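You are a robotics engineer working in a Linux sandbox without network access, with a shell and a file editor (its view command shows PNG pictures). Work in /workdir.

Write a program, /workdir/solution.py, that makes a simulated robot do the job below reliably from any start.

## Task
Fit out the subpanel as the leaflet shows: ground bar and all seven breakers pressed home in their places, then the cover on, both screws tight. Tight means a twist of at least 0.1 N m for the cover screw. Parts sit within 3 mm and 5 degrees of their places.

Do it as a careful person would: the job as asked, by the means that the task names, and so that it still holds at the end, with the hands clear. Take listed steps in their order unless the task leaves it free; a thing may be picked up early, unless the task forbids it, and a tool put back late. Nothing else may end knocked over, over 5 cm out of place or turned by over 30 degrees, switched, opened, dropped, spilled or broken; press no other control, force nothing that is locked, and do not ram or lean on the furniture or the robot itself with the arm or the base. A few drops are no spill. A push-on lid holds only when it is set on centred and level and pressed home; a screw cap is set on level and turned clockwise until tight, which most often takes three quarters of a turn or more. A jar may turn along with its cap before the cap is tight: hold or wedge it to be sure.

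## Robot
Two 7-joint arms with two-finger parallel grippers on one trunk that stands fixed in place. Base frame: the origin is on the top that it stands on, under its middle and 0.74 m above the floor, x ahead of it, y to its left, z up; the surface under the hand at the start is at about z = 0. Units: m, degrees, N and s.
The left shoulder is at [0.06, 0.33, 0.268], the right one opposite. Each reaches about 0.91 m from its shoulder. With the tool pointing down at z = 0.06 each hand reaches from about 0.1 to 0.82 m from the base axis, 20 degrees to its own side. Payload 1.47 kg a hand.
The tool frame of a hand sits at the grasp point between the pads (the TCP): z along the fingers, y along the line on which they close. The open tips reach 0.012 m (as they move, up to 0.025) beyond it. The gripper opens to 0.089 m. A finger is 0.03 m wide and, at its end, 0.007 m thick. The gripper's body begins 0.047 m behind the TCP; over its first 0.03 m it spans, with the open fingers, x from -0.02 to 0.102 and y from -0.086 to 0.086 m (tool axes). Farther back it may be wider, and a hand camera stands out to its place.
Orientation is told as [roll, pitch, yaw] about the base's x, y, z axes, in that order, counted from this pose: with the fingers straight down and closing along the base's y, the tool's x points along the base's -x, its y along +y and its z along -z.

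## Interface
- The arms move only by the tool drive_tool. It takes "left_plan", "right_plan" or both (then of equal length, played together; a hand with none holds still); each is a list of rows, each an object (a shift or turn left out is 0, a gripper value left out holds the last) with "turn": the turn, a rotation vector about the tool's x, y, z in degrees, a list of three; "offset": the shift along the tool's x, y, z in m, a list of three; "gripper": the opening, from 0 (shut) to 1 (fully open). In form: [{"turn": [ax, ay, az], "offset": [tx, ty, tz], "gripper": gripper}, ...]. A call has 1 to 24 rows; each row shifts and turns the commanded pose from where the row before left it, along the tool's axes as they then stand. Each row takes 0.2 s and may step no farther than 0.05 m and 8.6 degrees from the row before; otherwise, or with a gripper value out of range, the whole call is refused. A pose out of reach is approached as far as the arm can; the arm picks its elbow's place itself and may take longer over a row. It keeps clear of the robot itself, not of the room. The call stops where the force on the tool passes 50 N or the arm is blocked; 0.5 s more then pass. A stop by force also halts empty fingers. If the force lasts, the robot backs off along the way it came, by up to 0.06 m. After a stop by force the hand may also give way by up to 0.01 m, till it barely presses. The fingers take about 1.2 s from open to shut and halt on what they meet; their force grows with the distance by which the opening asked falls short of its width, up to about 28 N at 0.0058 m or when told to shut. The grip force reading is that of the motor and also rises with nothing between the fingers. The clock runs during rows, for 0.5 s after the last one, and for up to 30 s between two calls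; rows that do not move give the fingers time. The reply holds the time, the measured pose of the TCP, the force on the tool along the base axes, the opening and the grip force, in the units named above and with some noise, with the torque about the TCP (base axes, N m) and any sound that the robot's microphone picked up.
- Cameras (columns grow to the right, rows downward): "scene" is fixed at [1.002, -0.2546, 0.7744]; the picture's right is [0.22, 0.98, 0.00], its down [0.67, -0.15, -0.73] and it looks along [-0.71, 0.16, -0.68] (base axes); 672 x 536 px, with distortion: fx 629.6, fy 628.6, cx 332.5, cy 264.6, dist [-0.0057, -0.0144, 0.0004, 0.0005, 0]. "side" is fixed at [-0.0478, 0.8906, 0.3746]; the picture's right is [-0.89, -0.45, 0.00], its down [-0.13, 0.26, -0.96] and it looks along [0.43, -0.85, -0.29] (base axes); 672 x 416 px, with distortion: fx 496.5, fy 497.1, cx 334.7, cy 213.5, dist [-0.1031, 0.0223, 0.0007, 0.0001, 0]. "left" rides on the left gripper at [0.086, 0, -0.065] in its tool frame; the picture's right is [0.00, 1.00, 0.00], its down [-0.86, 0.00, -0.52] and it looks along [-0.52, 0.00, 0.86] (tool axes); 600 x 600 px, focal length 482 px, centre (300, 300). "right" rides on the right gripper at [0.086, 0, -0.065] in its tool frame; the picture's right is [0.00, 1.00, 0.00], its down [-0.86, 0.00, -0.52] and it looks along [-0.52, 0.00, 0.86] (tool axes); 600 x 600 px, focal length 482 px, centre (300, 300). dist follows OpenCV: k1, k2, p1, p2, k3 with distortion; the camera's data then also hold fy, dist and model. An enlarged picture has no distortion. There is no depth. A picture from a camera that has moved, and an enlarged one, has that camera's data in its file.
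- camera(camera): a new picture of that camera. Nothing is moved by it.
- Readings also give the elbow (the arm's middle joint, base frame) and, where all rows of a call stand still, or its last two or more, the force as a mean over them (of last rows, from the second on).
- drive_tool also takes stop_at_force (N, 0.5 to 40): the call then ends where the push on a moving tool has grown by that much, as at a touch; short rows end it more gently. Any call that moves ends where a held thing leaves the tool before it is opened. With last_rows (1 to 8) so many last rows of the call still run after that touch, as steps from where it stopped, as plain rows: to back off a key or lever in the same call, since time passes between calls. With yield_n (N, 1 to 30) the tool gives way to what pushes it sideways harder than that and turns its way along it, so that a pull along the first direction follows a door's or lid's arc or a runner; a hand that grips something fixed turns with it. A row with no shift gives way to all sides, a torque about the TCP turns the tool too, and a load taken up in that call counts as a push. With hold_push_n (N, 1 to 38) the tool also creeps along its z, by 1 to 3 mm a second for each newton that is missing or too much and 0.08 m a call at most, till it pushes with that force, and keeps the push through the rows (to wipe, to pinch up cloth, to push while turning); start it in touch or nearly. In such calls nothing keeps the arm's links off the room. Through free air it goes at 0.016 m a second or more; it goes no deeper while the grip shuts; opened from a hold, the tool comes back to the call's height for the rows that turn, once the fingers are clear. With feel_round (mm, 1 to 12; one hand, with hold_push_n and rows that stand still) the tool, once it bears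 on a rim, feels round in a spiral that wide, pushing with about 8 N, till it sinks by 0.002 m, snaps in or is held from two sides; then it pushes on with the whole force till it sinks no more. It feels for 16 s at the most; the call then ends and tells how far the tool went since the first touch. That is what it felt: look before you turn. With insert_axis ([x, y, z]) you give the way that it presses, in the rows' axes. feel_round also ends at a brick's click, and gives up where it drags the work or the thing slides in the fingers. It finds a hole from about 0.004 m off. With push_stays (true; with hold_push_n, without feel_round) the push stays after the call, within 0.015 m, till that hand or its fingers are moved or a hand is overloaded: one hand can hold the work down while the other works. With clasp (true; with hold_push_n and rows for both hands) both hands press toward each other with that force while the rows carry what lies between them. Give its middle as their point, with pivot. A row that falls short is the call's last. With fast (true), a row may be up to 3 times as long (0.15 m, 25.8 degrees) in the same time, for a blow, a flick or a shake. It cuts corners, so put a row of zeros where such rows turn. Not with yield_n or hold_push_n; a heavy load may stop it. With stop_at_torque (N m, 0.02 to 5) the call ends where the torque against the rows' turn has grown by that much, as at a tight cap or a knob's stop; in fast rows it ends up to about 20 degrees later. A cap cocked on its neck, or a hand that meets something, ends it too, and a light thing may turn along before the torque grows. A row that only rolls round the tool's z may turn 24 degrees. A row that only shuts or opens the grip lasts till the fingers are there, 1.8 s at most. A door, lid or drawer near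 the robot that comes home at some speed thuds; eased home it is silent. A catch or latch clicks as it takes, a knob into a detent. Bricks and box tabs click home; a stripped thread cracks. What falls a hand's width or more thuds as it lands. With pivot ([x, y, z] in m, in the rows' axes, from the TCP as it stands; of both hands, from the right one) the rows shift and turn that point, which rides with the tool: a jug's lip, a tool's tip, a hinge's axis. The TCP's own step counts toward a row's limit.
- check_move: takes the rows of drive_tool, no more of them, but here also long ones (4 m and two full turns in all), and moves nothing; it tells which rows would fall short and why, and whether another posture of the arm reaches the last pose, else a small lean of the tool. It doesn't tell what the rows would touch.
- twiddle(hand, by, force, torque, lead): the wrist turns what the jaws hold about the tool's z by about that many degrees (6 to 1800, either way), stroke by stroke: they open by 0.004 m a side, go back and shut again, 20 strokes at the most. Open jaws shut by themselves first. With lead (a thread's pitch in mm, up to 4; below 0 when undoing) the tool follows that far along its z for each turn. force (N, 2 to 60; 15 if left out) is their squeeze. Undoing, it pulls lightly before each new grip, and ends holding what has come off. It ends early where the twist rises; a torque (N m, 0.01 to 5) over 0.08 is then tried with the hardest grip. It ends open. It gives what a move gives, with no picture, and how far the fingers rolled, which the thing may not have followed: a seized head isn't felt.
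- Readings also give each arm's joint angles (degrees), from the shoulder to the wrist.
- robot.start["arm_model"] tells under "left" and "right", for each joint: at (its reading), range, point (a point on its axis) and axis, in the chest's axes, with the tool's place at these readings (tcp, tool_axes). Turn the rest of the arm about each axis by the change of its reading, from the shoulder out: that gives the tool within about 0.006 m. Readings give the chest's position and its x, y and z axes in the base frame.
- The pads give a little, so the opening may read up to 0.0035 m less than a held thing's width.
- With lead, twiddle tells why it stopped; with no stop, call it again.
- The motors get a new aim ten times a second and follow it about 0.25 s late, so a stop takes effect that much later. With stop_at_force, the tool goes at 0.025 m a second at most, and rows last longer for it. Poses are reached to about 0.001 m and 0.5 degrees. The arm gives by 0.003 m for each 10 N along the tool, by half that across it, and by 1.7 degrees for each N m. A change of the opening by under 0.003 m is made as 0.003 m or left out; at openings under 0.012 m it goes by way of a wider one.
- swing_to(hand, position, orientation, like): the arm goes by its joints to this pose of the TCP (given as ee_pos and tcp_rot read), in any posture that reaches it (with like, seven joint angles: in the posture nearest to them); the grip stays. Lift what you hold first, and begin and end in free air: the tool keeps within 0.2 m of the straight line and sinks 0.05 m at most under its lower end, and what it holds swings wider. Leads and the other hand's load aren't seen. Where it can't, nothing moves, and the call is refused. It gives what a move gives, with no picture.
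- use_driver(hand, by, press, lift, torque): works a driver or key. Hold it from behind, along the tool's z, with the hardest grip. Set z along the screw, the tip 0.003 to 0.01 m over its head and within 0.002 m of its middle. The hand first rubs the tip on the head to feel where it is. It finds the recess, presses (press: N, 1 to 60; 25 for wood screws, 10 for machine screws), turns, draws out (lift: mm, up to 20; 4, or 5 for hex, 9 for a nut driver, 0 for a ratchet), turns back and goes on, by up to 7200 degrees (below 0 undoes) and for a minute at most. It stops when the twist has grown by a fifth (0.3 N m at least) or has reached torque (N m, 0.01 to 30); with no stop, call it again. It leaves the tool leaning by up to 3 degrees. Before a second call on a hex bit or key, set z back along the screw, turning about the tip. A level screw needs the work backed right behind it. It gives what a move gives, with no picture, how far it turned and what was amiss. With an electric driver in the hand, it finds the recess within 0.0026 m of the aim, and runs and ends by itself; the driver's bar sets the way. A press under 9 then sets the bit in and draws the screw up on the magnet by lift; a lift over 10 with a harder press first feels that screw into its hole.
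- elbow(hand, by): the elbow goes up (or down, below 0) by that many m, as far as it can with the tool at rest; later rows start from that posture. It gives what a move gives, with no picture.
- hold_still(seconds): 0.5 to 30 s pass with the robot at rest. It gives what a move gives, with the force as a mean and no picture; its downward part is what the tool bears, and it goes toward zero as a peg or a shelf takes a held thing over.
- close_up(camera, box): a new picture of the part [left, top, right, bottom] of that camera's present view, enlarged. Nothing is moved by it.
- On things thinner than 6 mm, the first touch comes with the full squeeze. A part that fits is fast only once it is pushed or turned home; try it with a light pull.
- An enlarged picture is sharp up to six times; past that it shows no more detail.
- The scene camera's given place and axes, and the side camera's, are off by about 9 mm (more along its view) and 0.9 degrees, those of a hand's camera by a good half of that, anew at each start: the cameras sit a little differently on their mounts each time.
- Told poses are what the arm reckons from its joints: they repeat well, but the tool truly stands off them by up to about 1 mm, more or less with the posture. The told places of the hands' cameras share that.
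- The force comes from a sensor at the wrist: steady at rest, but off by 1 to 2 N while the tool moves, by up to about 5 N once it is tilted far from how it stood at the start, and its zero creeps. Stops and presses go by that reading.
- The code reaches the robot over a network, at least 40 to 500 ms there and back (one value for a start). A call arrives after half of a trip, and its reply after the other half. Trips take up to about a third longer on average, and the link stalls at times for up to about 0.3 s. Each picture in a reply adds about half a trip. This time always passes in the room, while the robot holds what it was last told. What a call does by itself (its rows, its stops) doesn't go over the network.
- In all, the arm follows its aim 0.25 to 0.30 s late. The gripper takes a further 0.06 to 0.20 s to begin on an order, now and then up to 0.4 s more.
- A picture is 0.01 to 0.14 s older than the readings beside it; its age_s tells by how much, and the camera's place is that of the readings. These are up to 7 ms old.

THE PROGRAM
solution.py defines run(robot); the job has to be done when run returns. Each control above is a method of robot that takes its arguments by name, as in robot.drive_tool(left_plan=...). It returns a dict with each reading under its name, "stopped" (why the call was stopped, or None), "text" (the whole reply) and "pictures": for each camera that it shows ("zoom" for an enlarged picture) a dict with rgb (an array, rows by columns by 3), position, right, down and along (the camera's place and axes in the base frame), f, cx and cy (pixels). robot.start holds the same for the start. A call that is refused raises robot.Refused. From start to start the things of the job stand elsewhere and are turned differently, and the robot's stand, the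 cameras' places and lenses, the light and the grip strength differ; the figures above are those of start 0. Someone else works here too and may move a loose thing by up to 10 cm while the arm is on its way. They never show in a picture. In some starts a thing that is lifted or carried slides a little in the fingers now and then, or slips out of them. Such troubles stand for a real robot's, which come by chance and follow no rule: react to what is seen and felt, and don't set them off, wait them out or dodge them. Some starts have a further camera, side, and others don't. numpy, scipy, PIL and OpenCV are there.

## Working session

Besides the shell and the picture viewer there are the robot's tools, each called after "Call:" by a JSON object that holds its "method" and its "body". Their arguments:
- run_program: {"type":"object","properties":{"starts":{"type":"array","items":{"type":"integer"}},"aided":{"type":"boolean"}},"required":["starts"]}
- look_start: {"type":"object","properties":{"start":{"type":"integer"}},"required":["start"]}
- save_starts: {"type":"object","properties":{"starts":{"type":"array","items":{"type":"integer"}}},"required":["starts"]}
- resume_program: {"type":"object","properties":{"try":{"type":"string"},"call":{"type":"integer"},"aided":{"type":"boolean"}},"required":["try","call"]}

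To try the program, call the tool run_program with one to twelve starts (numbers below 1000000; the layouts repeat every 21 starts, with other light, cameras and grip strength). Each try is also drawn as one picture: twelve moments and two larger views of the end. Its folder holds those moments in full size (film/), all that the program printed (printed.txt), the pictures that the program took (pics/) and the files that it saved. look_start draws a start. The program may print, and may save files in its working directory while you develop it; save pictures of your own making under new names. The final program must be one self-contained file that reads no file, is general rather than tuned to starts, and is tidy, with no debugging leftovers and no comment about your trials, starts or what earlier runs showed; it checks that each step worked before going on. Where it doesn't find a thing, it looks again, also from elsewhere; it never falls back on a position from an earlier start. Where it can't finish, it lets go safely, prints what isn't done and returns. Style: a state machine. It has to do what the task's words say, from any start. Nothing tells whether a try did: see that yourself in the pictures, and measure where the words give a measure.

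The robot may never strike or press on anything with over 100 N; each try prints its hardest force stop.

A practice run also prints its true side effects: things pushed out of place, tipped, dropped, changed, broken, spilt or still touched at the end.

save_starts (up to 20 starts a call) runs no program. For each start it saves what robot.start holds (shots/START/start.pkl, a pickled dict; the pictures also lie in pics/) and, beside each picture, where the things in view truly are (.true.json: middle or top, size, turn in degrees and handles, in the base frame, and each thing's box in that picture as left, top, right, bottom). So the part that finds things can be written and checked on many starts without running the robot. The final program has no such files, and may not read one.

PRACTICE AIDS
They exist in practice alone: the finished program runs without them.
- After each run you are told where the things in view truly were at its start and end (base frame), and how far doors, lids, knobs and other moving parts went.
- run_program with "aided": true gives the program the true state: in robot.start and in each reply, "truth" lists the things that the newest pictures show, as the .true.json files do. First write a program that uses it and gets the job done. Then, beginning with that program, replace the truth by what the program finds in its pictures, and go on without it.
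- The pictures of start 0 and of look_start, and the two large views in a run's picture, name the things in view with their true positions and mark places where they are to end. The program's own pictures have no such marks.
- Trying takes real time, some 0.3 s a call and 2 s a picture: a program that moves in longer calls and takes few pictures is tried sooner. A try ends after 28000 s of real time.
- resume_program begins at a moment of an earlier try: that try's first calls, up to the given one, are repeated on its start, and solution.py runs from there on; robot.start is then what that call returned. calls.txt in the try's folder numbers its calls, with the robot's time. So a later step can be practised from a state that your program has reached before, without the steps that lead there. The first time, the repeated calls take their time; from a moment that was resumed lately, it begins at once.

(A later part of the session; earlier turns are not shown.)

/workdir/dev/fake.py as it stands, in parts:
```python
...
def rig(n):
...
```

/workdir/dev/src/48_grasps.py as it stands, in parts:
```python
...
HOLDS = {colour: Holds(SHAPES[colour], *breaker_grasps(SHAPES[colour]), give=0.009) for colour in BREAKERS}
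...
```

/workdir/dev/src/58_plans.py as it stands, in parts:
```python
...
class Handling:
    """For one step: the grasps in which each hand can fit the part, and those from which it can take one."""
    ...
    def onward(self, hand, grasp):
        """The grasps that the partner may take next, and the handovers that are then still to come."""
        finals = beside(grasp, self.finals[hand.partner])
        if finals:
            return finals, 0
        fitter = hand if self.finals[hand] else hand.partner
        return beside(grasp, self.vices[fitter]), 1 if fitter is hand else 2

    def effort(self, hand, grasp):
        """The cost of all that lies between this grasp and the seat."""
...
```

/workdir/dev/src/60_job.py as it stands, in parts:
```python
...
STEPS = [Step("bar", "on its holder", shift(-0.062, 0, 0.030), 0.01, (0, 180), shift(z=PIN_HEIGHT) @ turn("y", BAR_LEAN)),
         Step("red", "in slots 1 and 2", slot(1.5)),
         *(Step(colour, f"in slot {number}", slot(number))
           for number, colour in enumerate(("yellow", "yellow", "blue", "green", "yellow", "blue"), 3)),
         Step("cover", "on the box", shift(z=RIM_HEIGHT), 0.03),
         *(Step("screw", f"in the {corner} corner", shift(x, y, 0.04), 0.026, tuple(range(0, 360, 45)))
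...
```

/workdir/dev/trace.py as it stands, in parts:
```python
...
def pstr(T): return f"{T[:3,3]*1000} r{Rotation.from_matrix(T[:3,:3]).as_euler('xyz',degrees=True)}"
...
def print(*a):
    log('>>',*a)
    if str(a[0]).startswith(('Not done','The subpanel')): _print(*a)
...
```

```bash
cd /workdir/dev/src; cat 60_job.py
```

```text
# ------------------------------------------------------------------------------------------------
# The job, as a state machine
# ------------------------------------------------------------------------------------------------

class Step(NamedTuple):
    kind: str
    place: str
    seat: np.ndarray        # in the panel's frame
    clear: float = 0.018    # the height above the seat at which the part touches nothing yet
    yaws: tuple = (0,)      # the turns in which it fits
    entry: np.ndarray = np.eye(4)       # how it is offered to the seat, if not straight


def slot(number):
    return shift(0, 0.098 - (number - 1) * SLOT_PITCH, 0.012)


PIN_HEIGHT, BAR_LEAN = 0.008, 16
STEPS = [Step("bar", "on its holder", shift(-0.062, 0, 0.030), 0.01, (0, 180), shift(z=PIN_HEIGHT) @ turn("y", BAR_LEAN)),
         Step("red", "in slots 1 and 2", slot(1.5)),
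         *(Step(colour, f"in slot {number}", slot(number))
           for number, colour in enumerate(("yellow", "yellow", "blue", "green", "yellow", "blue"), 3)),
         Step("cover", "on the box", shift(z=RIM_HEIGHT), 0.03),
         *(Step("screw", f"in the {corner} corner", shift(x, y, 0.04), 0.026, tuple(range(0, 360, 45)))
           for corner, (x, y) in zip(("near", "far"), BOSSES))]

LEAST_SHARE = {"cover": 0.5, "screw": 0.7, "bar": 0.65}       # of a thing's edges that a close view has to show
STANDS_OUT = 0.007      # by how much a screw stands above its seat before it is turned
HOLES = np.c_[BOSSES, (0, 0)]
STANDING = spread(1.5, 1.5, 1, 0.15, 0.15, 0.3)


class Job:
    """Each state is a method that does one step, checks it and gives the next state.

    find_panel -> survey -> calibrate -> choose
    choose -> (search) -> inspect -> pick -> regrip ... -> carry -> seat_... -> check -> choose
    choose -> tighten -> ... -> finish

    A Setback in any state leads to recover, and too many of them in a row to give_up.
    """

    def __init__(self, robot):
        self.link = Link(robot)
        self.hands = [Worker(self.link, "left"), Worker(self.link, "right")]
        self.world = World([hand.arm.shoulder for hand in self.hands])
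        for hand, partner in zip(self.hands, self.hands[::-1]):
            hand.world, hand.partner = self.world, partner
        self.fitters = []           # the hands that reach the panel
        self.steps = list(STEPS)
        self.untightened = []
        self.resume = self.find_panel
        self.setbacks = self.handovers = self.touch_ups = 0
        self.due = 0                # the count of snaps at which the present part is home
        self.overview = self.target = self.clutter = self.handling = self.seating = self.last_seen = None
        self.let_go_at = self.correction = None
        self.missed, self.mistaken = [], []

    def run(self):
        state = self.find_panel
        while state:
            try:
                state = state()
            except Setback as setback:
                print(f"Setback: {setback}.")
                self.setbacks += 1
                state = self.recover if self.setbacks <= 14 else self.give_up

    @property
    def step(self):
        return self.steps[0]

    @property
    def holder(self):
        return next((hand for hand in self.hands if hand.load), None)

    def view(self, target, away, hands, **options):
        """Bring one of these hands' cameras to a view of the target, from farther off if need be."""
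        hand = go_and_see(hands, target, away, **options) or go_and_see(hands, target, away + 0.1, **options)
        if not hand:
            raise Setback("there is no place to look from")
        return hand

    # ---- Getting to know the bench

    def find_panel(self):
        shots = []
        for y in (0.2, -0.2, 0.55, -0.55):
            hand = go_and_see([self.hands[y < 0]], (0.33 + 0.01 * (self.setbacks % 5), y, 0), 0.45)
            if not hand:
                continue
            shots.append(hand.look())
            for panel in search("panel", shots, np.array([(0.1, -0.75), (0.62, 0.75)]), self.world.blockers()):
                if go_and_see([hand], panel.middle * (1, 1, 0), 0.45):
                    area = panel.middle[:2] + [[-0.04], [0.04]]
                    self.world.panel = next(iter(search("panel", [hand.look()], area, self.world.blockers())), None)
                if self.world.panel:
                    away = {hand: np.linalg.norm((panel.middle - hand.arm.shoulder)[:2]) for hand in self.hands}
                    self.fitters = [hand for hand in self.hands if away[hand] < max(0.66, min(away.values()) + MM)]
                    self.resume = self.survey
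                    return self.survey
        raise Setback("the panel is not in sight")

    def survey(self):
        world = self.world
        self.overview = self.overview or Survey(world, self.fitters, world.panel.middle + (0.15, 0, 0))
        behind = world.panel.middle[:2] + np.array([(0.09, -0.15), (0.32, 0.15)])
        while self.overview.extend():
            world.leaflet = None
            found = search("leaflet", self.overview.shots, behind, world.blockers())
            world.leaflet = found[0] if found else None
        if world.leaflet is None:
            self.overview = None
            raise Setback("the leaflet is not in sight")
        self.resume = self.calibrate
        return self.calibrate

    def calibrate(self):
        world, panels = self.world, []
        for hand in self.fitters:
            hand.mount = CAMERA_MOUNT.copy()
            shots = views_of_panel(hand)
            T, share = calibrate(hand, world.panel.T, shots, world.blockers(without=world.panel))
            if len(shots) < 3 or share < 0.6:
                raise Setback(f"the {hand.name} camera could not be set by the panel")
            panels.append(T)
        world.panel.T = between(panels[0], panels[-1], 0.5)
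        for kind in ("cover", *BREAKERS, "bar", "block", "screw"):
            self.take_stock(kind, self.overview.shots, world.work_area())
        self.resume = self.choose
        return self.choose

    def take_stock(self, kind, shots, area):
        """Add the things of this kind that the pictures show, as far as some are missing."""
        missing = max(sum(step.kind == kind for step in self.steps), kind == "block") - len(self.world.all_of(kind))
        if missing > 0:
            masked = [(T, SHAPES["screw"].boxes) for T in self.mistaken if kind == "screw"]
            self.world.loose += search(kind, shots, area, self.world.blockers() + masked, missing)

    def refresh(self, shot, near):
        """Bring what is known of the things near a place up to date with this picture."""
        world, gone = self.world, []
        for thing in [thing for thing in world.loose if thing.kind in HOLDS]:
            others = world.blockers(without=thing)
            corners = apply(thing.T, corners_of(thing.shape.bounds))
            in_view = shot.sees(corners, Solids(others)).mean() > 0.7
            if thing is self.target or (in_view and np.linalg.norm(thing.middle - near) < 0.14):
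                T, share = best_fit(thing.shape, thing.shape.lookalikes(thing.T), [shot], others)
                if share > LEAST_SHARE.get(thing.kind, 0.6):
                    thing.T = T
                    thing.settle([shot], others)
                elif thing is self.target or thing.kind != "screw":
                    gone.append(thing)
        for thing in gone:
            world.loose.remove(thing)
        for thing in gone:
            self.take_stock(thing.kind, [shot], thing.middle[:2] + [[-0.14], [0.14]])
            self.last_seen = thing.middle

    # ---- Getting hold of a part

    def choose(self):
        if not self.steps:
            return self.tighten if self.untightened else self.finish
        things = self.world.all_of(self.step.kind)
        if not things:
            return self.search
        self.handling = Handling(self.step, self.hands, self.fitters)
        costs = [min((plan.cost for plan in self.pick_plans(thing, [])), default=np.inf) for thing in things]
        self.target, self.handovers = things[int(np.argmin(costs))], 0
        return self.inspect

    def pick_plans(self, thing, clutter):
        """The ways to pick the thing up; those like one that has failed come last."""
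        plans = [plan for hand in self.fitters for plan in ways_to_pick(hand, thing, clutter, self.handling)]
        return [plan._replace(cost=plan.cost + 1.5 * sum(distance(T, thing.T @ plan.grasp.G) < 0.012
                                                         and angle_between(T, thing.T @ plan.grasp.G) < 12
                                                         for T in self.missed)) for plan in plans]

    def search(self):
        kind = self.step.kind
        survey = Survey(self.world, self.fitters, self.last_seen)
        while survey.extend():
            self.take_stock(kind, survey.shots[-1:], self.world.work_area())
            if self.world.all_of(kind):
                return self.choose
        self.mistaken = []
        raise Setback(f"no {NAMES.get(kind, kind)} is in sight")

    def inspect(self):
        thing = self.target
        away = {"cover": 0.36, "screw": 0.2}.get(thing.kind, 0.23)
        shot = self.view(thing.middle, away, self.fitters).look()
        self.refresh(shot, thing.middle)
        if thing not in self.world.loose:
            if thing.kind == "screw":
                self.mistaken.append(thing.T)
            raise Setback(f"the {thing.name} is not where it was seen")
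        self.clutter = clutter_near(thing.middle, shot, self.world.blockers())
        return self.pick

    def pick(self):
        thing, world = self.target, self.world
        _, hand, grasp, posture, _ = cheapest(self.pick_plans(thing, self.clutter), f"pick up the {thing.name}")
        self.missed.append(thing.T @ grasp.G)
        hand.grip(grasp.opening)
        hand.travel(posture)
        T, share = fit(thing.shape, thing.T, [hand.look_at(thing)], others=world.blockers(without=thing))
        if share < 0.45 or distance(T, thing.T) > 5 * MM or angle_between(T, thing.T) > 8:
            raise Setback(f"the {thing.name} does not lie as it did")
        thing.T = T
        hand.close_in(raised(T @ grasp.G, HOVER), T @ grasp.G)
        hand.close_on(thing, grasp)
        world.loose.remove(thing)
        self.last_seen = thing.middle
        hand.way_out = raised(hand.tool, HOVER + 0.02)
        hand.back_out()
        return self.regrip

    def regrip(self):
        """Pass the part from hand to hand until it is held as it has to be fitted."""
        giver, taker = self.holder, self.holder.partner
        thing = giver.load
        if giver in self.fitters:
            giver.measure_grasp()
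            if self.handling.holds.is_final(giver.grasp) and ways_to_seat(giver, self.step, [giver.grasp]):
                return self.carry
        grasps, _ = self.handling.onward(giver, giver.grasp)
        if not grasps or self.handovers > 6:
            return self.set_down
        self.handovers += 1
        posture, plan = plan_meeting(giver, taker, grasps)
        grasp, planned = plan.grasp, giver.grasp.G
        taker.grip(grasp.opening)
        giver.travel(posture)
        taker.travel(plan.posture, meeting=True)
        for viewer in (giver, taker):
            if viewer in self.fitters:
                giver.measure_grasp(viewer)
        if angle_between(planned, giver.grasp.G) > 15 or not beside(giver.grasp, [grasp], 1 * MM):
            return self.regrip
        taker.close_in(giver.held @ grasp.G @ shift(z=-HOVER), giver.held @ grasp.G)
        taker.close_on(thing, grasp)
        taker.way_out, giver.way_out = None, giver.tool @ shift(z=-HOVER)
        giver.let_go()
        return self.regrip

    def set_down(self):
        """Lay the load down in the open, where it can be picked up in a better way."""
        hand = self.holder
        thing = hand.load
        for target, posture in places_to_set_down(hand)[:6]:
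            hand.travel(posture)
            place = apply(target @ inverse(hand.grasp.G), thing.shape.middle)
            litter = clutter_near(place, hand.look(), self.world.blockers() + [(hand.held, thing.shape.boxes)])
            if Solids([(np.eye(4), litter)]).gap_to_points(place) > thing.shape.radius + 0.025:
                hand.way_out = raised(target, HOVER + 0.02)
                hand.feel(raised(target, 4 * MM))
                hand.feel(raised(target, -1 * MM), 2.0, 1 * MM)
                self.world.loose.append(hand.let_go())
                thing.T, self.last_seen = thing.shape.settled(thing.T), place
                return self.choose
        raise Setback(f"there is no room to set the {thing.name} down")

    # ---- Fitting a part

    def panel_in(self, shots, thing):
        """The panel's pose as these pictures show it. Errors of arm and camera are then the same for the thing."""
        panel = self.world.panel
        return fit(panel.shape, panel.T, shots, STANDING, radii=NEAR, others=[thing.solid])[0]

    def aim(self):
        """Look at the load and at its seat. Gives the tool's pose that seats it."""
        hand = self.seating.hand
        thing, shot = hand.load, hand.measure_grasp()
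        if not self.handling.holds.is_final(hand.grasp):
            raise Setback(f"the {thing.name} has shifted in the {hand.name} hand")
        panel = self.world.panel.T if thing.kind == "cover" else self.panel_in([shot], thing)     # the cover hides it
        return panel @ self.seating.seat @ hand.grasp.G

    def carry(self):
        """Bring the part right above its seat."""
        hand, step = self.holder, self.step
        self.seating = cheapest(ways_to_seat(hand, step, [hand.grasp]), f"reach the place of the {hand.load.name}")
        self.due = self.link.snaps + 1
        hand.travel(self.seating.posture)
        target = self.aim()
        hand.close_in(raised(target, APPROACH), raised(target, step.clear))
        return {"bar": self.seat_bar, "cover": self.seat_cover, "screw": self.seat_screw}.get(step.kind, self.seat_breaker)

    def thread(self, start, end, force, slack):
        """Feel the part into its seat, from `start` to `end` (mm from the seat, in the panel's axes).

        Its place along the camera's view is the least sure, so after a touch it is offered to either side.
        """
        hand, target = self.seating.hand, self.aim()
        for aside in (0, 0.8, -0.8, 1.6, -1.6):
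            over, down = (shift(*(self.world.panel.T[:3, :3] @ way + aside * target[:3, 0] * (1, 1, 0)) * MM) @ target
                          for way in (start, end))
            hand.adjust(over)
            if hand.feel(down, force, 1.5 * MM) < slack * MM:
                return
        raise Setback(f"the {hand.load.name} does not go in")

    def release(self):
        """Let the part go at its seat. From here on, a setback leads to the check."""
        hand = self.seating.hand
        self.resume = self.check_cover if self.step.kind == "cover" else self.check
        self.let_go_at = hand.tool
        hand.let_go()
        return self.resume

    def seat_breaker(self):
        self.thread((0, 0, 17), (0, 0, 0), 5.0, 4.5)
        self.seating.hand.press(self.due)
        return self.release()

    def seat_bar(self):
        """Thread it onto its pins, leaning away from the wall, and let it slide down."""
        hand, up = self.seating.hand, turn("y", BAR_LEAN / 2)[:3, 2]
        self.thread(3 * up, -4.5 * up, 5.0, 3)
        hand.grasp = hand.grasp._replace(play=4 * MM)
        return self.release()

    def seat_screw(self):
        """Stand it in its hole. It is turned once both are in."""
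        self.thread((0, 0, 23), (0, 0, 8), 3.0, 6.5)
        return self.release()

    def seat_cover(self):
        self.thread((0, 0, 20), (0, 0, -1), 7.0, 4.5)
        return self.release()

    def check_cover(self):
        """See whether its holes lie over the bores. If they are a little off, it is shifted on the rim."""
        thing, world = self.target, self.world
        seat = world.panel.T @ self.step.seat
        holes = apply(seat, HOLES)
        hand = self.view(seat[:3, 3], 0.34, [self.seating.hand], wanted=holes)
        thing.T, share = fit(thing.shape, seat, [hand.look()], radii=(16, *WIDE), others=[world.panel.solid])
        if share < 0.5 or hole_error(thing.T, seat) > 4 * MM:
            return self.fetch_again(share)
        shots = [hand.look(hole, 0.05) for hole in holes]
        thing.T = fit(thing.shape, thing.T, shots, radii=NEAR)[0]
        seat = self.panel_in(shots, thing) @ self.step.seat
        if hole_error(thing.T, seat) > (0.7 + 0.1 * self.touch_ups) * MM:
            self.correction = seat @ inverse(thing.T)
            return self.shift_cover
        return self.tick_off(self.step.seat @ inverse(seat) @ thing.T)

    def shift_cover(self):
        """Take the cover by its knob just as it was let go, and move it over."""
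        _, hand, grasp, posture, _ = self.seating
        end = self.correction @ self.let_go_at
        self.touch_ups += 1
        hand.grip(grasp.opening)
        hand.travel(posture)
        hand.close_in(raised(self.let_go_at, APPROACH), self.let_go_at)
        hand.close_on(self.target, grasp)
        hand.adjust(raised(end, 2 * MM))
        hand.feel(end, 7.0)
        return self.release()

    def press_home(self):
        """Press a part that lies on its seat with the shut fingers, clear of wall and toggle."""
        hand, step = self.seating.hand, self.step
        top = self.world.panel.T @ step.seat @ (shift(0.006, 0, 0.0175) if step.kind == "bar" else shift(0.014, 0, 0.060))
        targets = np.array([raised(top, tip_reach(0)) @ turn("z", way) @ DOWN for way in (0, 180)])
        postures, costs = hand.postures(raised(targets, APPROACH), hand.room(floor=0), targets)
        target = targets[costs.argmin()]
        self.touch_ups += 1
        hand.grip(0)
        hand.travel(postures[costs.argmin()])
        hand.close_in(raised(target, APPROACH), raised(target, 0.012))
        if hand.feel(raised(target, -1 * MM), 4.0, 1.5 * MM) > 6 * MM:
            raise Setback(f"the {self.target.name} is not down on its seat")
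        hand.press(self.due)
        hand.back_out()
        return self.check

    def check(self):
        """Look whether the part sits where it should. If not, it is pressed home or picked up again."""
        hand, thing, step, world = self.seating.hand, self.target, self.step, self.world
        thing.T = raised(world.panel.T @ step.seat, STANDS_OUT * (step.kind == "screw"))
        hand.grip(0.05)
        if step.kind == "bar":
            self.view(thing.middle, 0.22, [hand])
        shot = hand.look_at(thing)
        panel = self.panel_in([shot], thing)
        seat = panel @ inverse(world.panel.T) @ thing.T
        thing.T, share = fit(thing.shape, seat, [shot], spread(3, 3, 2, 2, 2, 3), others=[(panel, world.panel.shape.boxes)])
        off = np.linalg.norm(thing.middle - apply(seat, thing.shape.middle))
        if share < 0.4 or off > 3 * MM or tilt_of(inverse(seat) @ thing.T) > (8 if step.kind == "screw" else 4):
            return self.fetch_again(share)
        if step.kind != "screw" and self.link.snaps < self.due and self.touch_ups < 2:
            return self.press_home
        return self.tick_off(step.seat)

    def fetch_again(self, share):
        """The part has missed its seat. If it was made out in the picture, it is picked up from there."""
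        thing = self.target
        self.world.loose += [thing] * (share > 0.5)
        self.resume, self.last_seen = self.choose, thing.middle
        raise Setback(f"the {thing.name} does not sit {self.step.place}")

    def tick_off(self, T):
        """The part is fitted, at this pose in the panel."""
        step, panel = self.steps.pop(0), self.world.panel
        if step.kind == "screw":
            self.untightened.append(step)
        else:
            panel.shape = panel.shape.joined(self.target.shape, T)
        print(f"The {self.target.name} is {step.place}.")
        self.resume, self.setbacks, self.touch_ups, self.missed, self.last_seen = self.choose, 0, 0, [], None
        return self.choose

    def tighten(self):
        step, world = self.untightened[0], self.world
        head = world.panel.T @ step.seat @ shift(z=21.2 * MM + tip_reach(10.5 * MM))
        targets = np.array([head @ turn("z", yaw) @ DOWN for yaw in range(0, 360, 30)])
        plans = []
        for hand in self.fitters:
            postures, costs = hand.postures(raised(targets, HOVER), hand.room(floor=0), targets)
            plans += [Plan(cost + q[6] ** 2, hand, None, q, target) for cost, target, q in zip(costs, targets, postures)]
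        _, hand, _, posture, target = cheapest(plans, "reach the screw")
        hand.grip(0.024)
        hand.travel(posture)
        screw = Thing("screw", raised(world.panel.T @ step.seat, STANDS_OUT))
        target = self.panel_in([hand.look_at(screw)], screw) @ inverse(world.panel.T) @ target
        hand.close_in(raised(target, HOVER), target)
        for _ in range(3):
            reply = hand.link.call("twiddle", hand=hand.name, by=1800, force=15, torque=0.15, lead=0.02)
            if reply["stopped"]:
                break
        hand.grip(0.024)
        hand.back_out()
        hand.look_at(screw)
        if not reply["stopped"] or "torque asked" not in reply["stopped"]:
            raise Setback(f"the screw {step.place} has not come tight")
        print(f"The screw {step.place} is tight.")
        self.untightened.pop(0)
        self.setbacks = 0
        return self.choose

    # ---- Ending, and what to do after a setback

    def finish(self):
        for hand in self.hands:
            hand.park()
        print("The subpanel is fitted out.")

    def recover(self):
        """Get the hands out of close quarters, and find out what they still hold."""
        for hand in self.hands:
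            if hand.load and not hand.still_holds():
                self.last_seen = hand.held[:3, 3]
                hand.load = hand.grasp = None
        if all(hand.load for hand in self.hands):
            next(hand for hand in self.hands if hand.way_out is not None).let_go()
        for hand in self.hands:
            hand.back_out()
        return self.regrip if self.holder else self.resume

    def give_up(self):
        for step in self.steps:
            print(f"Not done: the {NAMES.get(step.kind, step.kind)} {step.place}.")
        for step in self.untightened:
            print(f"Not done: tightening the screw {step.place}.")


def hole_error(T, seat):
    return np.linalg.norm((apply(T, HOLES) - apply(seat, HOLES))[:, :2], axis=1).max()


def run(robot):
    Job(robot).run()
```

```bash
cd /workdir/dev; cat lib.py snap.py trace.py build.sh lg.sh; cat g2.py; ls ../runs
```

```text
"""dev loader: execs the source parts into one namespace"""
import glob,os,sys,pickle
sys.path.insert(0,'/workdir/dev')
for _f in sorted(glob.glob('/workdir/dev/src/*.py')):
    exec(compile(open(_f).read(),_f,'exec'))
from mont import mont
LEAFLET_LEAN=29.8
np.set_printoptions(suppress=True,linewidth=200,precision=2)
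class FakeHand:
    def __init__(s,name): s.name=name; s.mount=CAMERA_MOUNT.copy()
def overlay(shot,items,scale=1.5,gamma=0.8,crop=None):
    im=cv2.resize((255*(shot.rgb[:,:,::-1]/255.)**gamma).astype(np.uint8),None,fx=scale,fy=scale,interpolation=cv2.INTER_CUBIC)
    for k,(shape,T) in enumerate(items):
        X=apply(T,shape.marks_from(apply(inverse(T),shot.camera[:3,3]))[:,:3]); ok=shot.sees(X,Solids([(T,shape.boxes)]),0)
        for u in shot.project(X[ok]): cv2.circle(im,tuple((u*scale*16-8).astype(int).tolist()),18,[(255,0,255),(255,255,0),(0,0,255)][k%3],-1,cv2.LINE_AA,4)
    return im
def wire(im,shot,T,boxes,scale=1.5,col=(0,255,0)):
    for b in boxes:
        u=shot.project(apply(T,corners_of(b)))*scale
        for i,j in itertools.combinations(range(8),2):
            if i^j in(1,2,4): cv2.line(im,tuple(u[i].astype(int).tolist()),tuple(u[j].astype(int).tolist()),col,1,cv2.LINE_AA)
    return im
def pstr(T): return f"{T[:3,3]*1000} rpy{Rotation.from_matrix(T[:3,:3]).as_euler('xyz',degrees=True)}"
def view_pose(target,dist,yaw,tilt=0):
    C=shift(*target)@turn('z',yaw)@turn('y',31.05-tilt)@DOWN@pose(CAMERA_MOUNT[:3,:3])@shift(z=-dist)
    return C@inverse(CAMERA_MOUNT)
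def best_q(h,T):
    out=[]
    for sw in(0,.5,-.5,1,-1,1.5,-1.5):
        q,ok=h.arm.solve(T[None],h.arm.seeds(T[None],sw))
        if ok[0]: out.append((h.arm.strain(q)[0]+0.02*np.abs(q[0]-h.q).sum(),q[0]))
    c,q=min(out,key=lambda a:a[0],default=(np.inf,None)); return q if np.isfinite(c) else None
def go(h,T):
    q=best_q(h,T)
    if q is None: print('NO POSTURE',pstr(T)); return False
    try: s=h.swing(q)
    except Setback as e: print(e); return False
    if s or np.abs(h.q-q).max()>0.3: print(h.name,'go',s,'dq',np.degrees(h.q-q),'q',np.degrees(h.q).round(0))
    return True
def brief(h,r,tag=''):
    extra=[l for l in r['text'].split('\n') if not l.startswith(('left_','right_','chest','time_s','left joints','right joints'))]
    print(tag,'t',r.get('time_s'),pstr(h.tool@DOWN),'F',h.reading('wrist_force'),'M',h.reading('torque'),'open',h.opening,h.reading('gripper_force'),extra)
SHOTS=[]
_look=Hand.look
def _l(self,*a,**k):
    s=_look(self,*a,**k); SHOTS.append(dict(rgb=s.rgb,f=s.focal,cx=s.centre[0],cy=s.centre[1],tool=s.tool,opening=self.opening,robot=(s.robot.axes,s.robot.centre,s.robot.half),hand=self.name,mount=self.mount.copy(),t=self.link.readings['time_s'])); return s
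Hand.look=_l
def save_shots(): pickle.dump(SHOTS,open('shots.pkl','wb'))
def load_shots(d,last_mount=True):
    P=pickle.load(open(d+'/shots.pkl','rb')); H={h:FakeHand(h) for h in('left','right')}; out=[]
    for p in P:
        if last_mount: H[p['hand']].mount=p['mount']
        R=(p['tool']@CAMERA_MOUNT)[:3,:3]
        out.append(Shot(dict(p,right=R[:,0],down=R[:,1],along=R[:,2]),H[p['hand']],p['tool'][:3,3],p['opening']))
        if 'robot' in p: out[-1].robot.axes,out[-1].robot.centre,out[-1].robot.half=p['robot']
    return out

def calib_views(h,P,az):
    shots=[]
    for tg,d,yaw,tilt in [((0,0,0),.40,180,0),((0,-.07,0),.36,200,-10),((-.015,.06,0),.34,180,25),((0,0,0),.36,90,-5),((0,0,0),.34,-100,35)]:
        if go(h,view_pose(apply(P,tg),d,yaw+az,tilt)): shots.append(h.look())
    P,sh=calibrate(h,P,shots); print(pstr(P),sh,pstr(inverse(CAMERA_MOUNT)@h.mount)); return P
def best_fit_dev(shape,cands,shots,**k):
    T,sh=max((fit(shape,T,shots,**k) for T in cands),key=lambda a:a[1]); print('fit',pstr(T),round(sh,2)); return T
def first_go(h,Ts):
    c=[(h.arm.strain(q[None])[0],i) for i,q in enumerate(best_q(h,T) for T in Ts) if q is not None]
    i=min(c)[1]; go(h,Ts[i]); return i
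def sheet(S,out='/workdir/v/a.png',cols=4,size=400,items=None):
    ims=[cv2.resize(s.rgb[:,:,::-1] if hasattr(s,'rgb') else s,(size,size),interpolation=cv2.INTER_AREA) for s in S]
    ims=[np.ascontiguousarray(im) for im in ims]
    for k,im in enumerate(ims): cv2.putText(im,str(k if items is None else items[k]),(4,16),0,.5,(0,255,255),1,cv2.LINE_AA)
    while len(ims)%cols: ims.append(np.zeros_like(ims[0]))
    cv2.imwrite(out,np.vstack([np.hstack(ims[i:i+cols]) for i in range(0,len(ims),cols)]))

_swing=Hand.swing
def _sw(self,q):
    q0=self.q
    try: r=_swing(self,q)
    except Setback:
        path=np.linspace(q0,q,13); pts=self.arm.layout(path)[0][:,:3,3]
        print('REFUSED',self.name,np.degrees(q0).round(),'->',np.degrees(q).round(),'from',pts[0],'to',pts[-1],'bow',np.linalg.norm(pts-np.linspace(pts[0],pts[-1],13),axis=1).max().round(2),'zmin',pts[:,2].min().round(3)); raise
    if np.abs(self.q-q).max()>.45: print('swing',self.name,np.degrees(q-q0).round(),'off',np.degrees(self.q-q).round())
    return r
Hand.swing=_sw
from tv import *
class FakeRobot:
    class Refused(Exception): pass
    def __init__(s,start): s.start=start
def job_at(run,c=None):
    d=f'/workdir/runs/{run}'; SN=pickle.load(open(d+'/snap.pkl','rb')); c=max(SN) if c is None else c
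    job=Job(FakeRobot(pickle.load(open(d+'/start.pkl','rb'))))
    src=open('/workdir/dev/trace.py').read(); ns=dict(globals()); exec(src[src.index('def _restore'):src.index('_SNAP={}')],ns); ns['_restore'](job,SN[c][1])
    if 'readings' in SN[c][1]: job.hands[0].link.readings=SN[c][1]['readings']
    return job

# ======================= dev tracing =======================
import pickle,time,os,traceback,sys,warnings
warnings.simplefilter('ignore')
np.set_printoptions(suppress=True,linewidth=200,precision=1)
_LOG=open('log.txt','w'); _J={}; _N=[0]; _SHOTS=[]; _print=print
def pstr(T): return f"{T[:3,3]*1000} r{Rotation.from_matrix(T[:3,:3]).as_euler('xyz',degrees=True)}"
def log(*a): _print(*a,file=_LOG,flush=True)
def print(*a):
    log('>>',*a)
    if str(a[0]).startswith(('Not done','The subpanel')): _print(*a)
_call=Link.call
def call(self,control,**a):
    _N[0]+=1
    try: r=_call(self,control,**a)
    except Setback as e: log('   REFUSED',_N[0],control,{k:np.round(v,3).tolist() if k!='hand' else v for k,v in a.items() if 'plan' not in k},str(e)[:200],self.readings['left_joint angles'],self.readings['right_joint angles']); raise
    extra=[l for l in r['text'].split('\n') if l and not l.startswith(('left_','right_','chest','time_s','left joints','right joints','stops so far'))]
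    if control not in('camera','close_up') and (extra or r.get('stopped')):
        h=a.get('hand') or ('left' if 'left_plan' in a else 'right')
        log(f'   [{_N[0]}]',control,h,{k:v for k,v in a.items() if 'plan' not in k and k not in('hand','position','orientation','like')},extra,'F',r.get(h+'_wrist_force'),'z',r.get(h+'_ee_pos',[0]*3)[2],'o',r.get(h+'_opening'))
    if 'truth' in r: _J['truth']={**_J.get('truth',{}),**{(t['name'],_N[0]):t for t in r['truth']}}
    return r
Link.call=call
_look=Hand.look
def look(self,*a,**k):
    s=_look(self,*a,**k); s.no=len(_SHOTS); s.call=_N[0]
    _SHOTS.append(dict(call=_N[0],f=s.focal,cx=s.centre[0],cy=s.centre[1],tool=s.tool,opening=self.opening,robot=(s.robot.axes,s.robot.centre,s.robot.half),hand=self.name,mount=self.mount.copy(),zoom=bool(a))); return s
Hand.look=look
_fit=fit; _FITS=[]
def fit(shape,T,shots,*a,**k):
    T2,sh=_fit(shape,T,shots,*a,**k); who=sys._getframe(1).f_code.co_name
    if who=='best_fit': who=sys._getframe(2).f_code.co_name
    if who=='<listcomp>' and sys._getframe(3).f_code.co_name=='refresh': who='refresh'
    if who not in('<listcomp>','<genexpr>','calibrate','search','find_breakers'):
        kind=next((n for n,s in SHAPES.items() if s is shape),'panel+'); m=shape.middle
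        log(f'   fit {who} {kind} pic{shots[0].call} share {sh:.2f} d{(apply(T2,m)-apply(T,m))*1000} a{angle_between(T,T2):.1f}')
        _FITS.append((shots[0].call,kind,T,T2,who))
    return T2,sh
_cal=calibrate
def calibrate(hand,*a,**k):
    P,sh=_cal(hand,*a,**k); log('   calib',hand.name,pstr(P),round(sh,2),pstr(inverse(CAMERA_MOUNT)@hand.mount)); return P,sh
def _wrap(cls,name,text):
    f=getattr(cls,name)
    def g(self,*a,**k):
        r=f(self,*a,**k); log('  ',name,text(self,r,*a)); return r
    setattr(cls,name,g)
_wrap(Worker,'feel',lambda s,r,*a:f"{s.name} left {(a[0]-s.tool)[:3,3]*1000} a{angle_between(a[0],s.tool):.1f} F{s.reading('wrist_force')}")
_wrap(Hand,'line',lambda s,r,*a:f"{s.name} left {(a[0]-s.tool)[:3,3]*1000} a{angle_between(a[0],s.tool):.1f}")
_wrap(Worker,'press',lambda s,r,*a:f"{s.link.snaps} z{s.tool[2,3]*1000:.1f} F{s.reading('wrist_force')}")
_wrap(Worker,'close_on',lambda s,r,t,g:f"{s.name} {t.kind} {s.opening*1000:.1f}/{g.width*1000:.1f} at {s.tool[:3,3]*1000} lean {tilt_of(s.tool@DOWN):.0f} G {pstr(g.G)} F{s.reading('wrist_force')}")
_wrap(Worker,'locate_load',lambda s,r,*a:f"{s.name} by {a[0].hand.name} d{(apply(inverse(s.tool)@r,s.load.shape.middle)-apply(inverse(s.grasp.G),s.load.shape.middle))*1000} a{angle_between(r,s.held):.1f} trust {s.load.trust:.1f}")
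_wrap(Job,'take_stock',lambda s,r,k,*a:f"{k} {[(t.middle*1000).round().tolist()+[round(float(t.trust),1)] for t in s.world.all_of(k)]}")
_sw=Hand.swing
def swing(self,q):
    _sw(self,q)
    if np.abs(self.q-q).max()>.45: log('   swing off',self.name,np.degrees(q).round(),np.degrees(self.q-q).round())
Hand.swing=swing
_he=hole_error
def hole_error(T,s):
    r=_he(T,s); log('   hole_error',(apply(T,HOLES)-apply(s,HOLES))[:,:2].ravel()*1000); return r
def _snapshot(job):
    return dict(steps=len(job.steps),untightened=job.untightened and [STEPS.index(s) if False else next(i for i,t in enumerate(STEPS) if t is s) for s in job.untightened],
      panel=job.world.panel and (job.world.panel.T,job.world.panel.shape.boxes,job.world.panel.shape.marks),leaflet=job.world.leaflet and job.world.leaflet.T,
      loose=[(t.kind,t.T,t.trust,t is job.target) for t in job.world.loose],fitters=[h.name for h in job.fitters],seating=job.seating and (job.seating.hand.name,tuple(job.seating.grasp),job.seating.posture,job.seating.seat),let_go_at=job.let_go_at,correction=job.correction,last_seen=job.last_seen,due=job.due-job.link.snaps,
      target=job.target and (job.target.kind,job.target.T,job.target.trust),clutter=job.clutter,readings={k:v for k,v in job.hands[0].link.readings.items() if k not in('pictures','truth')},
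      hands=[(h.mount,h.load and (h.load.kind,h.load.T,h.load.trust),h.grasp and tuple(h.grasp),h.holding_at,h.way_out,None) for h in job.hands])
def _restore(job,d):
    def th(k,T,tr): t=Thing(k,T); t.trust=tr; return t
    W=job.world; job.steps=STEPS[len(STEPS)-d['steps']:]; job.untightened=[STEPS[i] for i in d['untightened']]
    W.panel=Thing('panel',d['panel'][0]); W.panel.shape=Shape(d['panel'][1],[d['panel'][2]]); W.leaflet=Thing('leaflet',d['leaflet'])
    job.target=d['target'] and th(*d['target']); job.clutter=d['clutter']; job.let_go_at=d.get('let_go_at'); job.correction=d.get('correction'); job.last_seen=d.get('last_seen'); job.due=d.get('due',1)
    W.loose=[job.target if tg else th(k,T,tr) for k,T,tr,tg in d['loose']]
    job.fitters=[h for h in job.hands if h.name in d['fitters']]
    st=d.get('seating'); job.seating=st and Plan(0,next(h for h in job.hands if h.name==st[0]),Grasp(*st[1]),st[2],st[3])
    if job.steps: job.handling=Handling(job.step,job.hands,job.fitters)
    for h,(m,l,g,at,wo,aim) in zip(job.hands,d['hands']):
        h.mount=m; h.load=l and job.target; h.grasp=g and Grasp(*g); h.holding_at=at; h.way_out=wo
    job.resume=job.choose
_SNAP={}
def _state(name):
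    f=getattr(Job,name)
    def g(self):
        log(f"{name} call {_N[0]} t {self.hands[0].link.readings['time_s']:.0f} cpu {time.process_time():.0f}")
        _SNAP[_N[0]]=(name,_snapshot(self)); pickle.dump(_SNAP,open('snap.pkl','wb')); pickle.dump((_SHOTS,_FITS,_J.get('truth')),open('trace.pkl','wb'))
        if DEV.get('stop') and DEV['stop'](self,name): raise KeyboardInterrupt
        if self.setbacks>DEV.get('setbacks',99): raise KeyboardInterrupt
        return f(self)
    setattr(Job,name,g)
for _n in 'find_panel survey calibrate choose search inspect pick regrip set_down carry seat_breaker seat_bar press_home seat_cover seat_screw check check_cover shift_cover tighten finish recover give_up'.split()+[n for n in vars(Job) if n.startswith('state_')]:
    if hasattr(Job,_n): _state(_n)
def run(robot):
    if DEV.get('resume'):
        d,c=DEV['resume']; robot.start.update({k:v for k,v in pickle.load(open(f'/workdir/runs/{d}/start.pkl','rb')).items() if k not in robot.start or k=='pictures'})
    pickle.dump(dict(robot.start),open('start.pkl','wb'))
    job=Job(robot)
    if DEV.get('resume'):
        name,snap=pickle.load(open(f'/workdir/runs/{d}/snap.pkl','rb'))[c]; _restore(job,snap); _N[0]=c
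        job.find_panel=getattr(job,DEV.get('state',name))
    if DEV.get('hook'): DEV['hook'](job)
    try: job.run()
    except KeyboardInterrupt: _print('dev stop')
    except Exception: log(traceback.format_exc()); raise
    finally: pickle.dump((_SHOTS,_FITS,_J.get('truth')),open('trace.pkl','wb'))
#!/bin/bash
# build.sh            -> final file;  build.sh "dict(...)" -> traced dev file
cd /workdir/dev
cat src/*.py > ../solution.py
if [ -n "$1" ]; then echo "DEV=$1" >> ../solution.py; cat trace.py >> ../solution.py; fi
python -m pyflakes ../solution.py 2>/dev/null; python -c "import ast;ast.parse(open('/workdir/solution.py').read())"
#!/bin/bash
# lg.sh run [from-regex] : compact log
sed -n "/${2:-^choose}/,\$p" /workdir/runs/$1/log.txt | grep -v "fit locate_load\|fit refresh\|^   line\|^recover\|^choose\|^inspect" | sed 's/the commanded pose.*//; s/the force on the tool changed by as much as was asked/force/; s/drive_tool//; s/ cpu .*//' | cut -c1-190
from fake import *
ORDER=['bar','red','yellow','yellow','blue','green','yellow','blue','cover','screw','screw']
ims=[];lab=[]
for n in map(int,sys.argv[1:]) if sys.argv[1:] else range(21):
    S,X,W,L,R,hands,close=rig(n); line=f'{n:2d}'; t0=time.process_time()
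    cl={th:clutter_near(th.middle,s,W.blockers()) for th,s in close.items()}
    for k in ORDER:
        res=[]
        for th in [t for t in W.loose if t.kind==k]:
            ps=[p for h in hands for p in ways_to_pick(h,th,cl.get(th,[]),hands)]; p=min(ps,key=lambda p:p.cost,default=None)
            res.append((p.cost if p else np.inf,th,p))
        if not res: line+=f' {k[:3]}:NONE'; continue
        c,th,p=min(res,key=lambda r:r[0])
        line+=f" {k[:2]}:{c:.1f}"+(f"{p.hand.name[0]}{p.grasp.width*1000:.0f}" if p else '')+(f"({th.middle[0]:.2f},{th.middle[1]:.2f} q2={np.degrees(p.posture[1]) if p else 0:.0f})" if c>5 else '')
        if c>5 and th in close:
            im=overlay(close[th],[(th.shape,th.T)],1); wire(im,close[th],np.eye(4),cl[th],1,(0,0,255))
            if p: wire(im,close[th],th.T@p.grasp.G,finger_boxes(p.grasp.opening)[:2],1)
            ims.append(im); lab.append(f'{n} {k} {c:.1f}')
        W.loose.remove(th)
    print(line,round(time.process_time()-t0,1),flush=True)
if ims: sheet(ims[:15],cols=5,size=380,items=lab)
003_start0
004_start0
005_start0
006_start0
007_start14
008_start3
009_start3
010_start3
015_start0
015_start1
015_start10
015_start11
015_start2
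015_start3
015_start4
015_start5
015_start6
015_start7
015_start8
015_start9
016_start12
016_start13
016_start14
016_start15
016_start16
016_start17
016_start18
016_start19
016_start20
017_start0
018_start0
019_start0
019_start1
019_start6
020_start3
021_start0
021_start1
021_start6
022_start0
022_start1
022_start6
023_start0
023_start1
023_start6
```

```bash
cd /workdir/dev; cat fake.py; cat > g4.py <<'EOF'
from fake import *
n=int(sys.argv[1])
S,X,W,L,R,hands,close=rig(n)
step=STEPS[-2]
H=Handling(step,[L,R],hands)
for h in (L,R): print(h.name,'finals',len(H.finals[h]),'vices',len(H.vices[h]))
for i,g in enumerate(HOLDS['screw'].others):
    gs,more=H.onward(L,g)
    print(i,round(g.width*1000,1),round(g.cost,1),pstr(g.G),len(gs),more,round(H.effort(L,g),1))
EOF
python g4.py 1 | head -40
```

```text
from v6 import *
class FakeRobot:
    class Refused(Exception): pass
    def __init__(s,start): s.start=start
def rig(n):
    S,X,sv,W,area=setup(n); link=Link(FakeRobot(X['start'])); L=Mover(link,'left'); R=Mover(link,'right'); L.world=R.world=W; L.partner=R; R.partner=L
    hands=[h for h in(L,R) if np.linalg.norm(W.panel.middle[:2]-h.arm.shoulder[:2])<.66]
    first={}
    for t in X['truth'].values():
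        if t['name']=='steel cover': W.loose.append(Thing('cover',SHAPES['cover'].resting('+z',*t['centre'][:2],t['yaw']+90)))
        if t['name']=='screw block': W.loose.append(Thing('block',SHAPES['block'].resting('+z',*t['centre'][:2],90)))
    close={}
    for s,(tag,tg) in zip(S,X['tags']):
        k={v:k for k,v in KN.items()}.get(tag) or {'ground bar':'bar','cover screw':'screw'}.get(tag)
        if k:
            f=search(k,[s],np.array(tg[:2])+[[-.04],[.04]],W.blockers())
            if f: W.loose+=f; close[f[0]]=s
            else: print(n,'not found',tag,tg)
    for t in truths(X,'cover screw'):
        if not any(th.kind=='screw' and np.linalg.norm(th.middle-t['centre'])<.01 for th in W.loose):
            W.loose+=search('screw',sv,np.array(t['centre'][:2])+[[-.02],[.02]],W.blockers())
    return S,X,W,L,R,hands,close
left finals 4 vices 2
right finals 0 vices 0
0 5.2 0.0 [  0.     0.   -14.73] rpy[0. 0. 0.] 0 1 8.0
1 5.2 0.0 [  0.     0.   -14.73] rpy[  0.   0. 180.] 0 1 8.0
2 10.5 0.0 [-18.65   0.    35.48] rpy[180.   81.3 180. ] 2 1 3.1
3 10.5 0.0 [-18.65   0.    35.48] rpy[180.  -81.3   0. ] 2 1 3.1
4 10.5 0.3 [-19.54   0.    35.61] rpy[180.   81.3 180. ] 2 1 3.4
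5 10.5 0.3 [-19.54   0.    35.61] rpy[180.  -81.3   0. ] 2 1 3.4
6 10.5 0.6 [-20.43   0.    35.75] rpy[180.   81.3 180. ] 2 1 3.7
7 10.5 0.6 [-20.43   0.    35.75] rpy[180.  -81.3   0. ] 2 1 3.7
8 10.5 0.5 [-20.7    0.    32.03] rpy[ 0.  88.7  0. ] 1 1 3.6
9 10.5 0.5 [-20.7    0.    32.03] rpy[  0.  -88.7 180. ] 2 1 3.6
10 10.5 0.8 [-21.6    0.    32.01] rpy[ 0.  88.7  0. ] 1 1 3.9
11 10.5 0.8 [-21.6    0.    32.01] rpy[  0.  -88.7 180. ] 2 1 3.9
12 10.5 1.1 [-22.5    0.    31.99] rpy[ 0.  88.7  0. ] 1 1 4.2
13 10.5 1.1 [-22.5    0.    31.99] rpy[  0.  -88.7 180. ] 2 1 4.2
14 10.5 1.0 [-22.13   0.    28.29] rpy[ 0.  78.7  0. ] 0 1 9.0
15 10.5 1.0 [-22.13   0.    28.29] rpy[  0.  -78.7 180. ] 2 1 4.1
16 10.5 1.3 [-23.02   0.    28.11] rpy[ 0.  78.7  0. ] 0 1 9.3
17 10.5 1.3 [-23.02   0.    28.11] rpy[  0.  -78.7 180. ] 2 1 4.4
18 10.5 1.6 [-23.9    0.    27.93] rpy[ 0.  78.7  0. ] 0 1 9.6
19 10.5 1.6 [-23.9    0.    27.93] rpy[  0.  -78.7 180. ] 2 1 4.7
20 10.5 1.0 [-21.67   0.    14.97] rpy[180.   81.3 180. ] 0 1 9.0
21 10.5 1.0 [-21.67   0.    14.97] rpy[-180.   -81.3   -0. ] 0 1 9.0
22 10.5 1.0 [-23.46   0.    23.31] rpy[180.   66.3 180. ] 0 1 9.0
23 10.5 1.0 [-23.46   0.    23.31] rpy[-180.   -66.3   -0. ] 0 1 9.0
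24 10.5 1.0 [-23.96   0.    27.45] rpy[180.   51.3 180. ] 0 1 9.0
25 10.5 1.0 [-23.96   0.    27.45] rpy[180.  -51.3  -0. ] 0 1 9.0
26 10.5 1.0 [-22.54   0.    31.85] rpy[180.   37.3 180. ] 0 1 9.0
27 10.5 1.0 [-22.54   0.    31.85] rpy[180.  -37.3  -0. ] 0 1 9.0
28 10.5 1.0 [-18.64  -0.    34.74] rpy[-180.   -81.3   -0. ] 2 1 4.1
29 10.5 1.0 [-18.64  -0.    34.74] rpy[180.   81.3 180. ] 2 1 4.1
30 10.5 1.0 [-22.85  -0.    27.31] rpy[  -0.   -83.7 -180. ] 0 1 9.0
31 10.5 1.0 [-22.85  -0.    27.31] rpy[ 0.  83.7  0. ] 0 1 9.0
32 10.5 1.0 [-24.57   0.    23.51] rpy[  -0.   -68.7 -180. ] 0 1 9.0
33 10.5 1.0 [-24.57   0.    23.51] rpy[ 0.  68.7  0. ] 0 1 9.0
34 10.5 1.0 [-24.52   0.    18.89] rpy[ -0.  -54.7 180. ] 0 1 9.0
35 10.5 1.0 [-24.52   0.    18.89] rpy[ 0.  54.7  0. ] 0 1 9.0
36 5.2 1.5 [-23.39   0.     2.08] rpy[180.   81.3 180. ] 0 1 9.5
37 5.2 1.5 [-23.39   0.     2.08] rpy[-180.   -81.3   -0. ] 0 1 9.5
```

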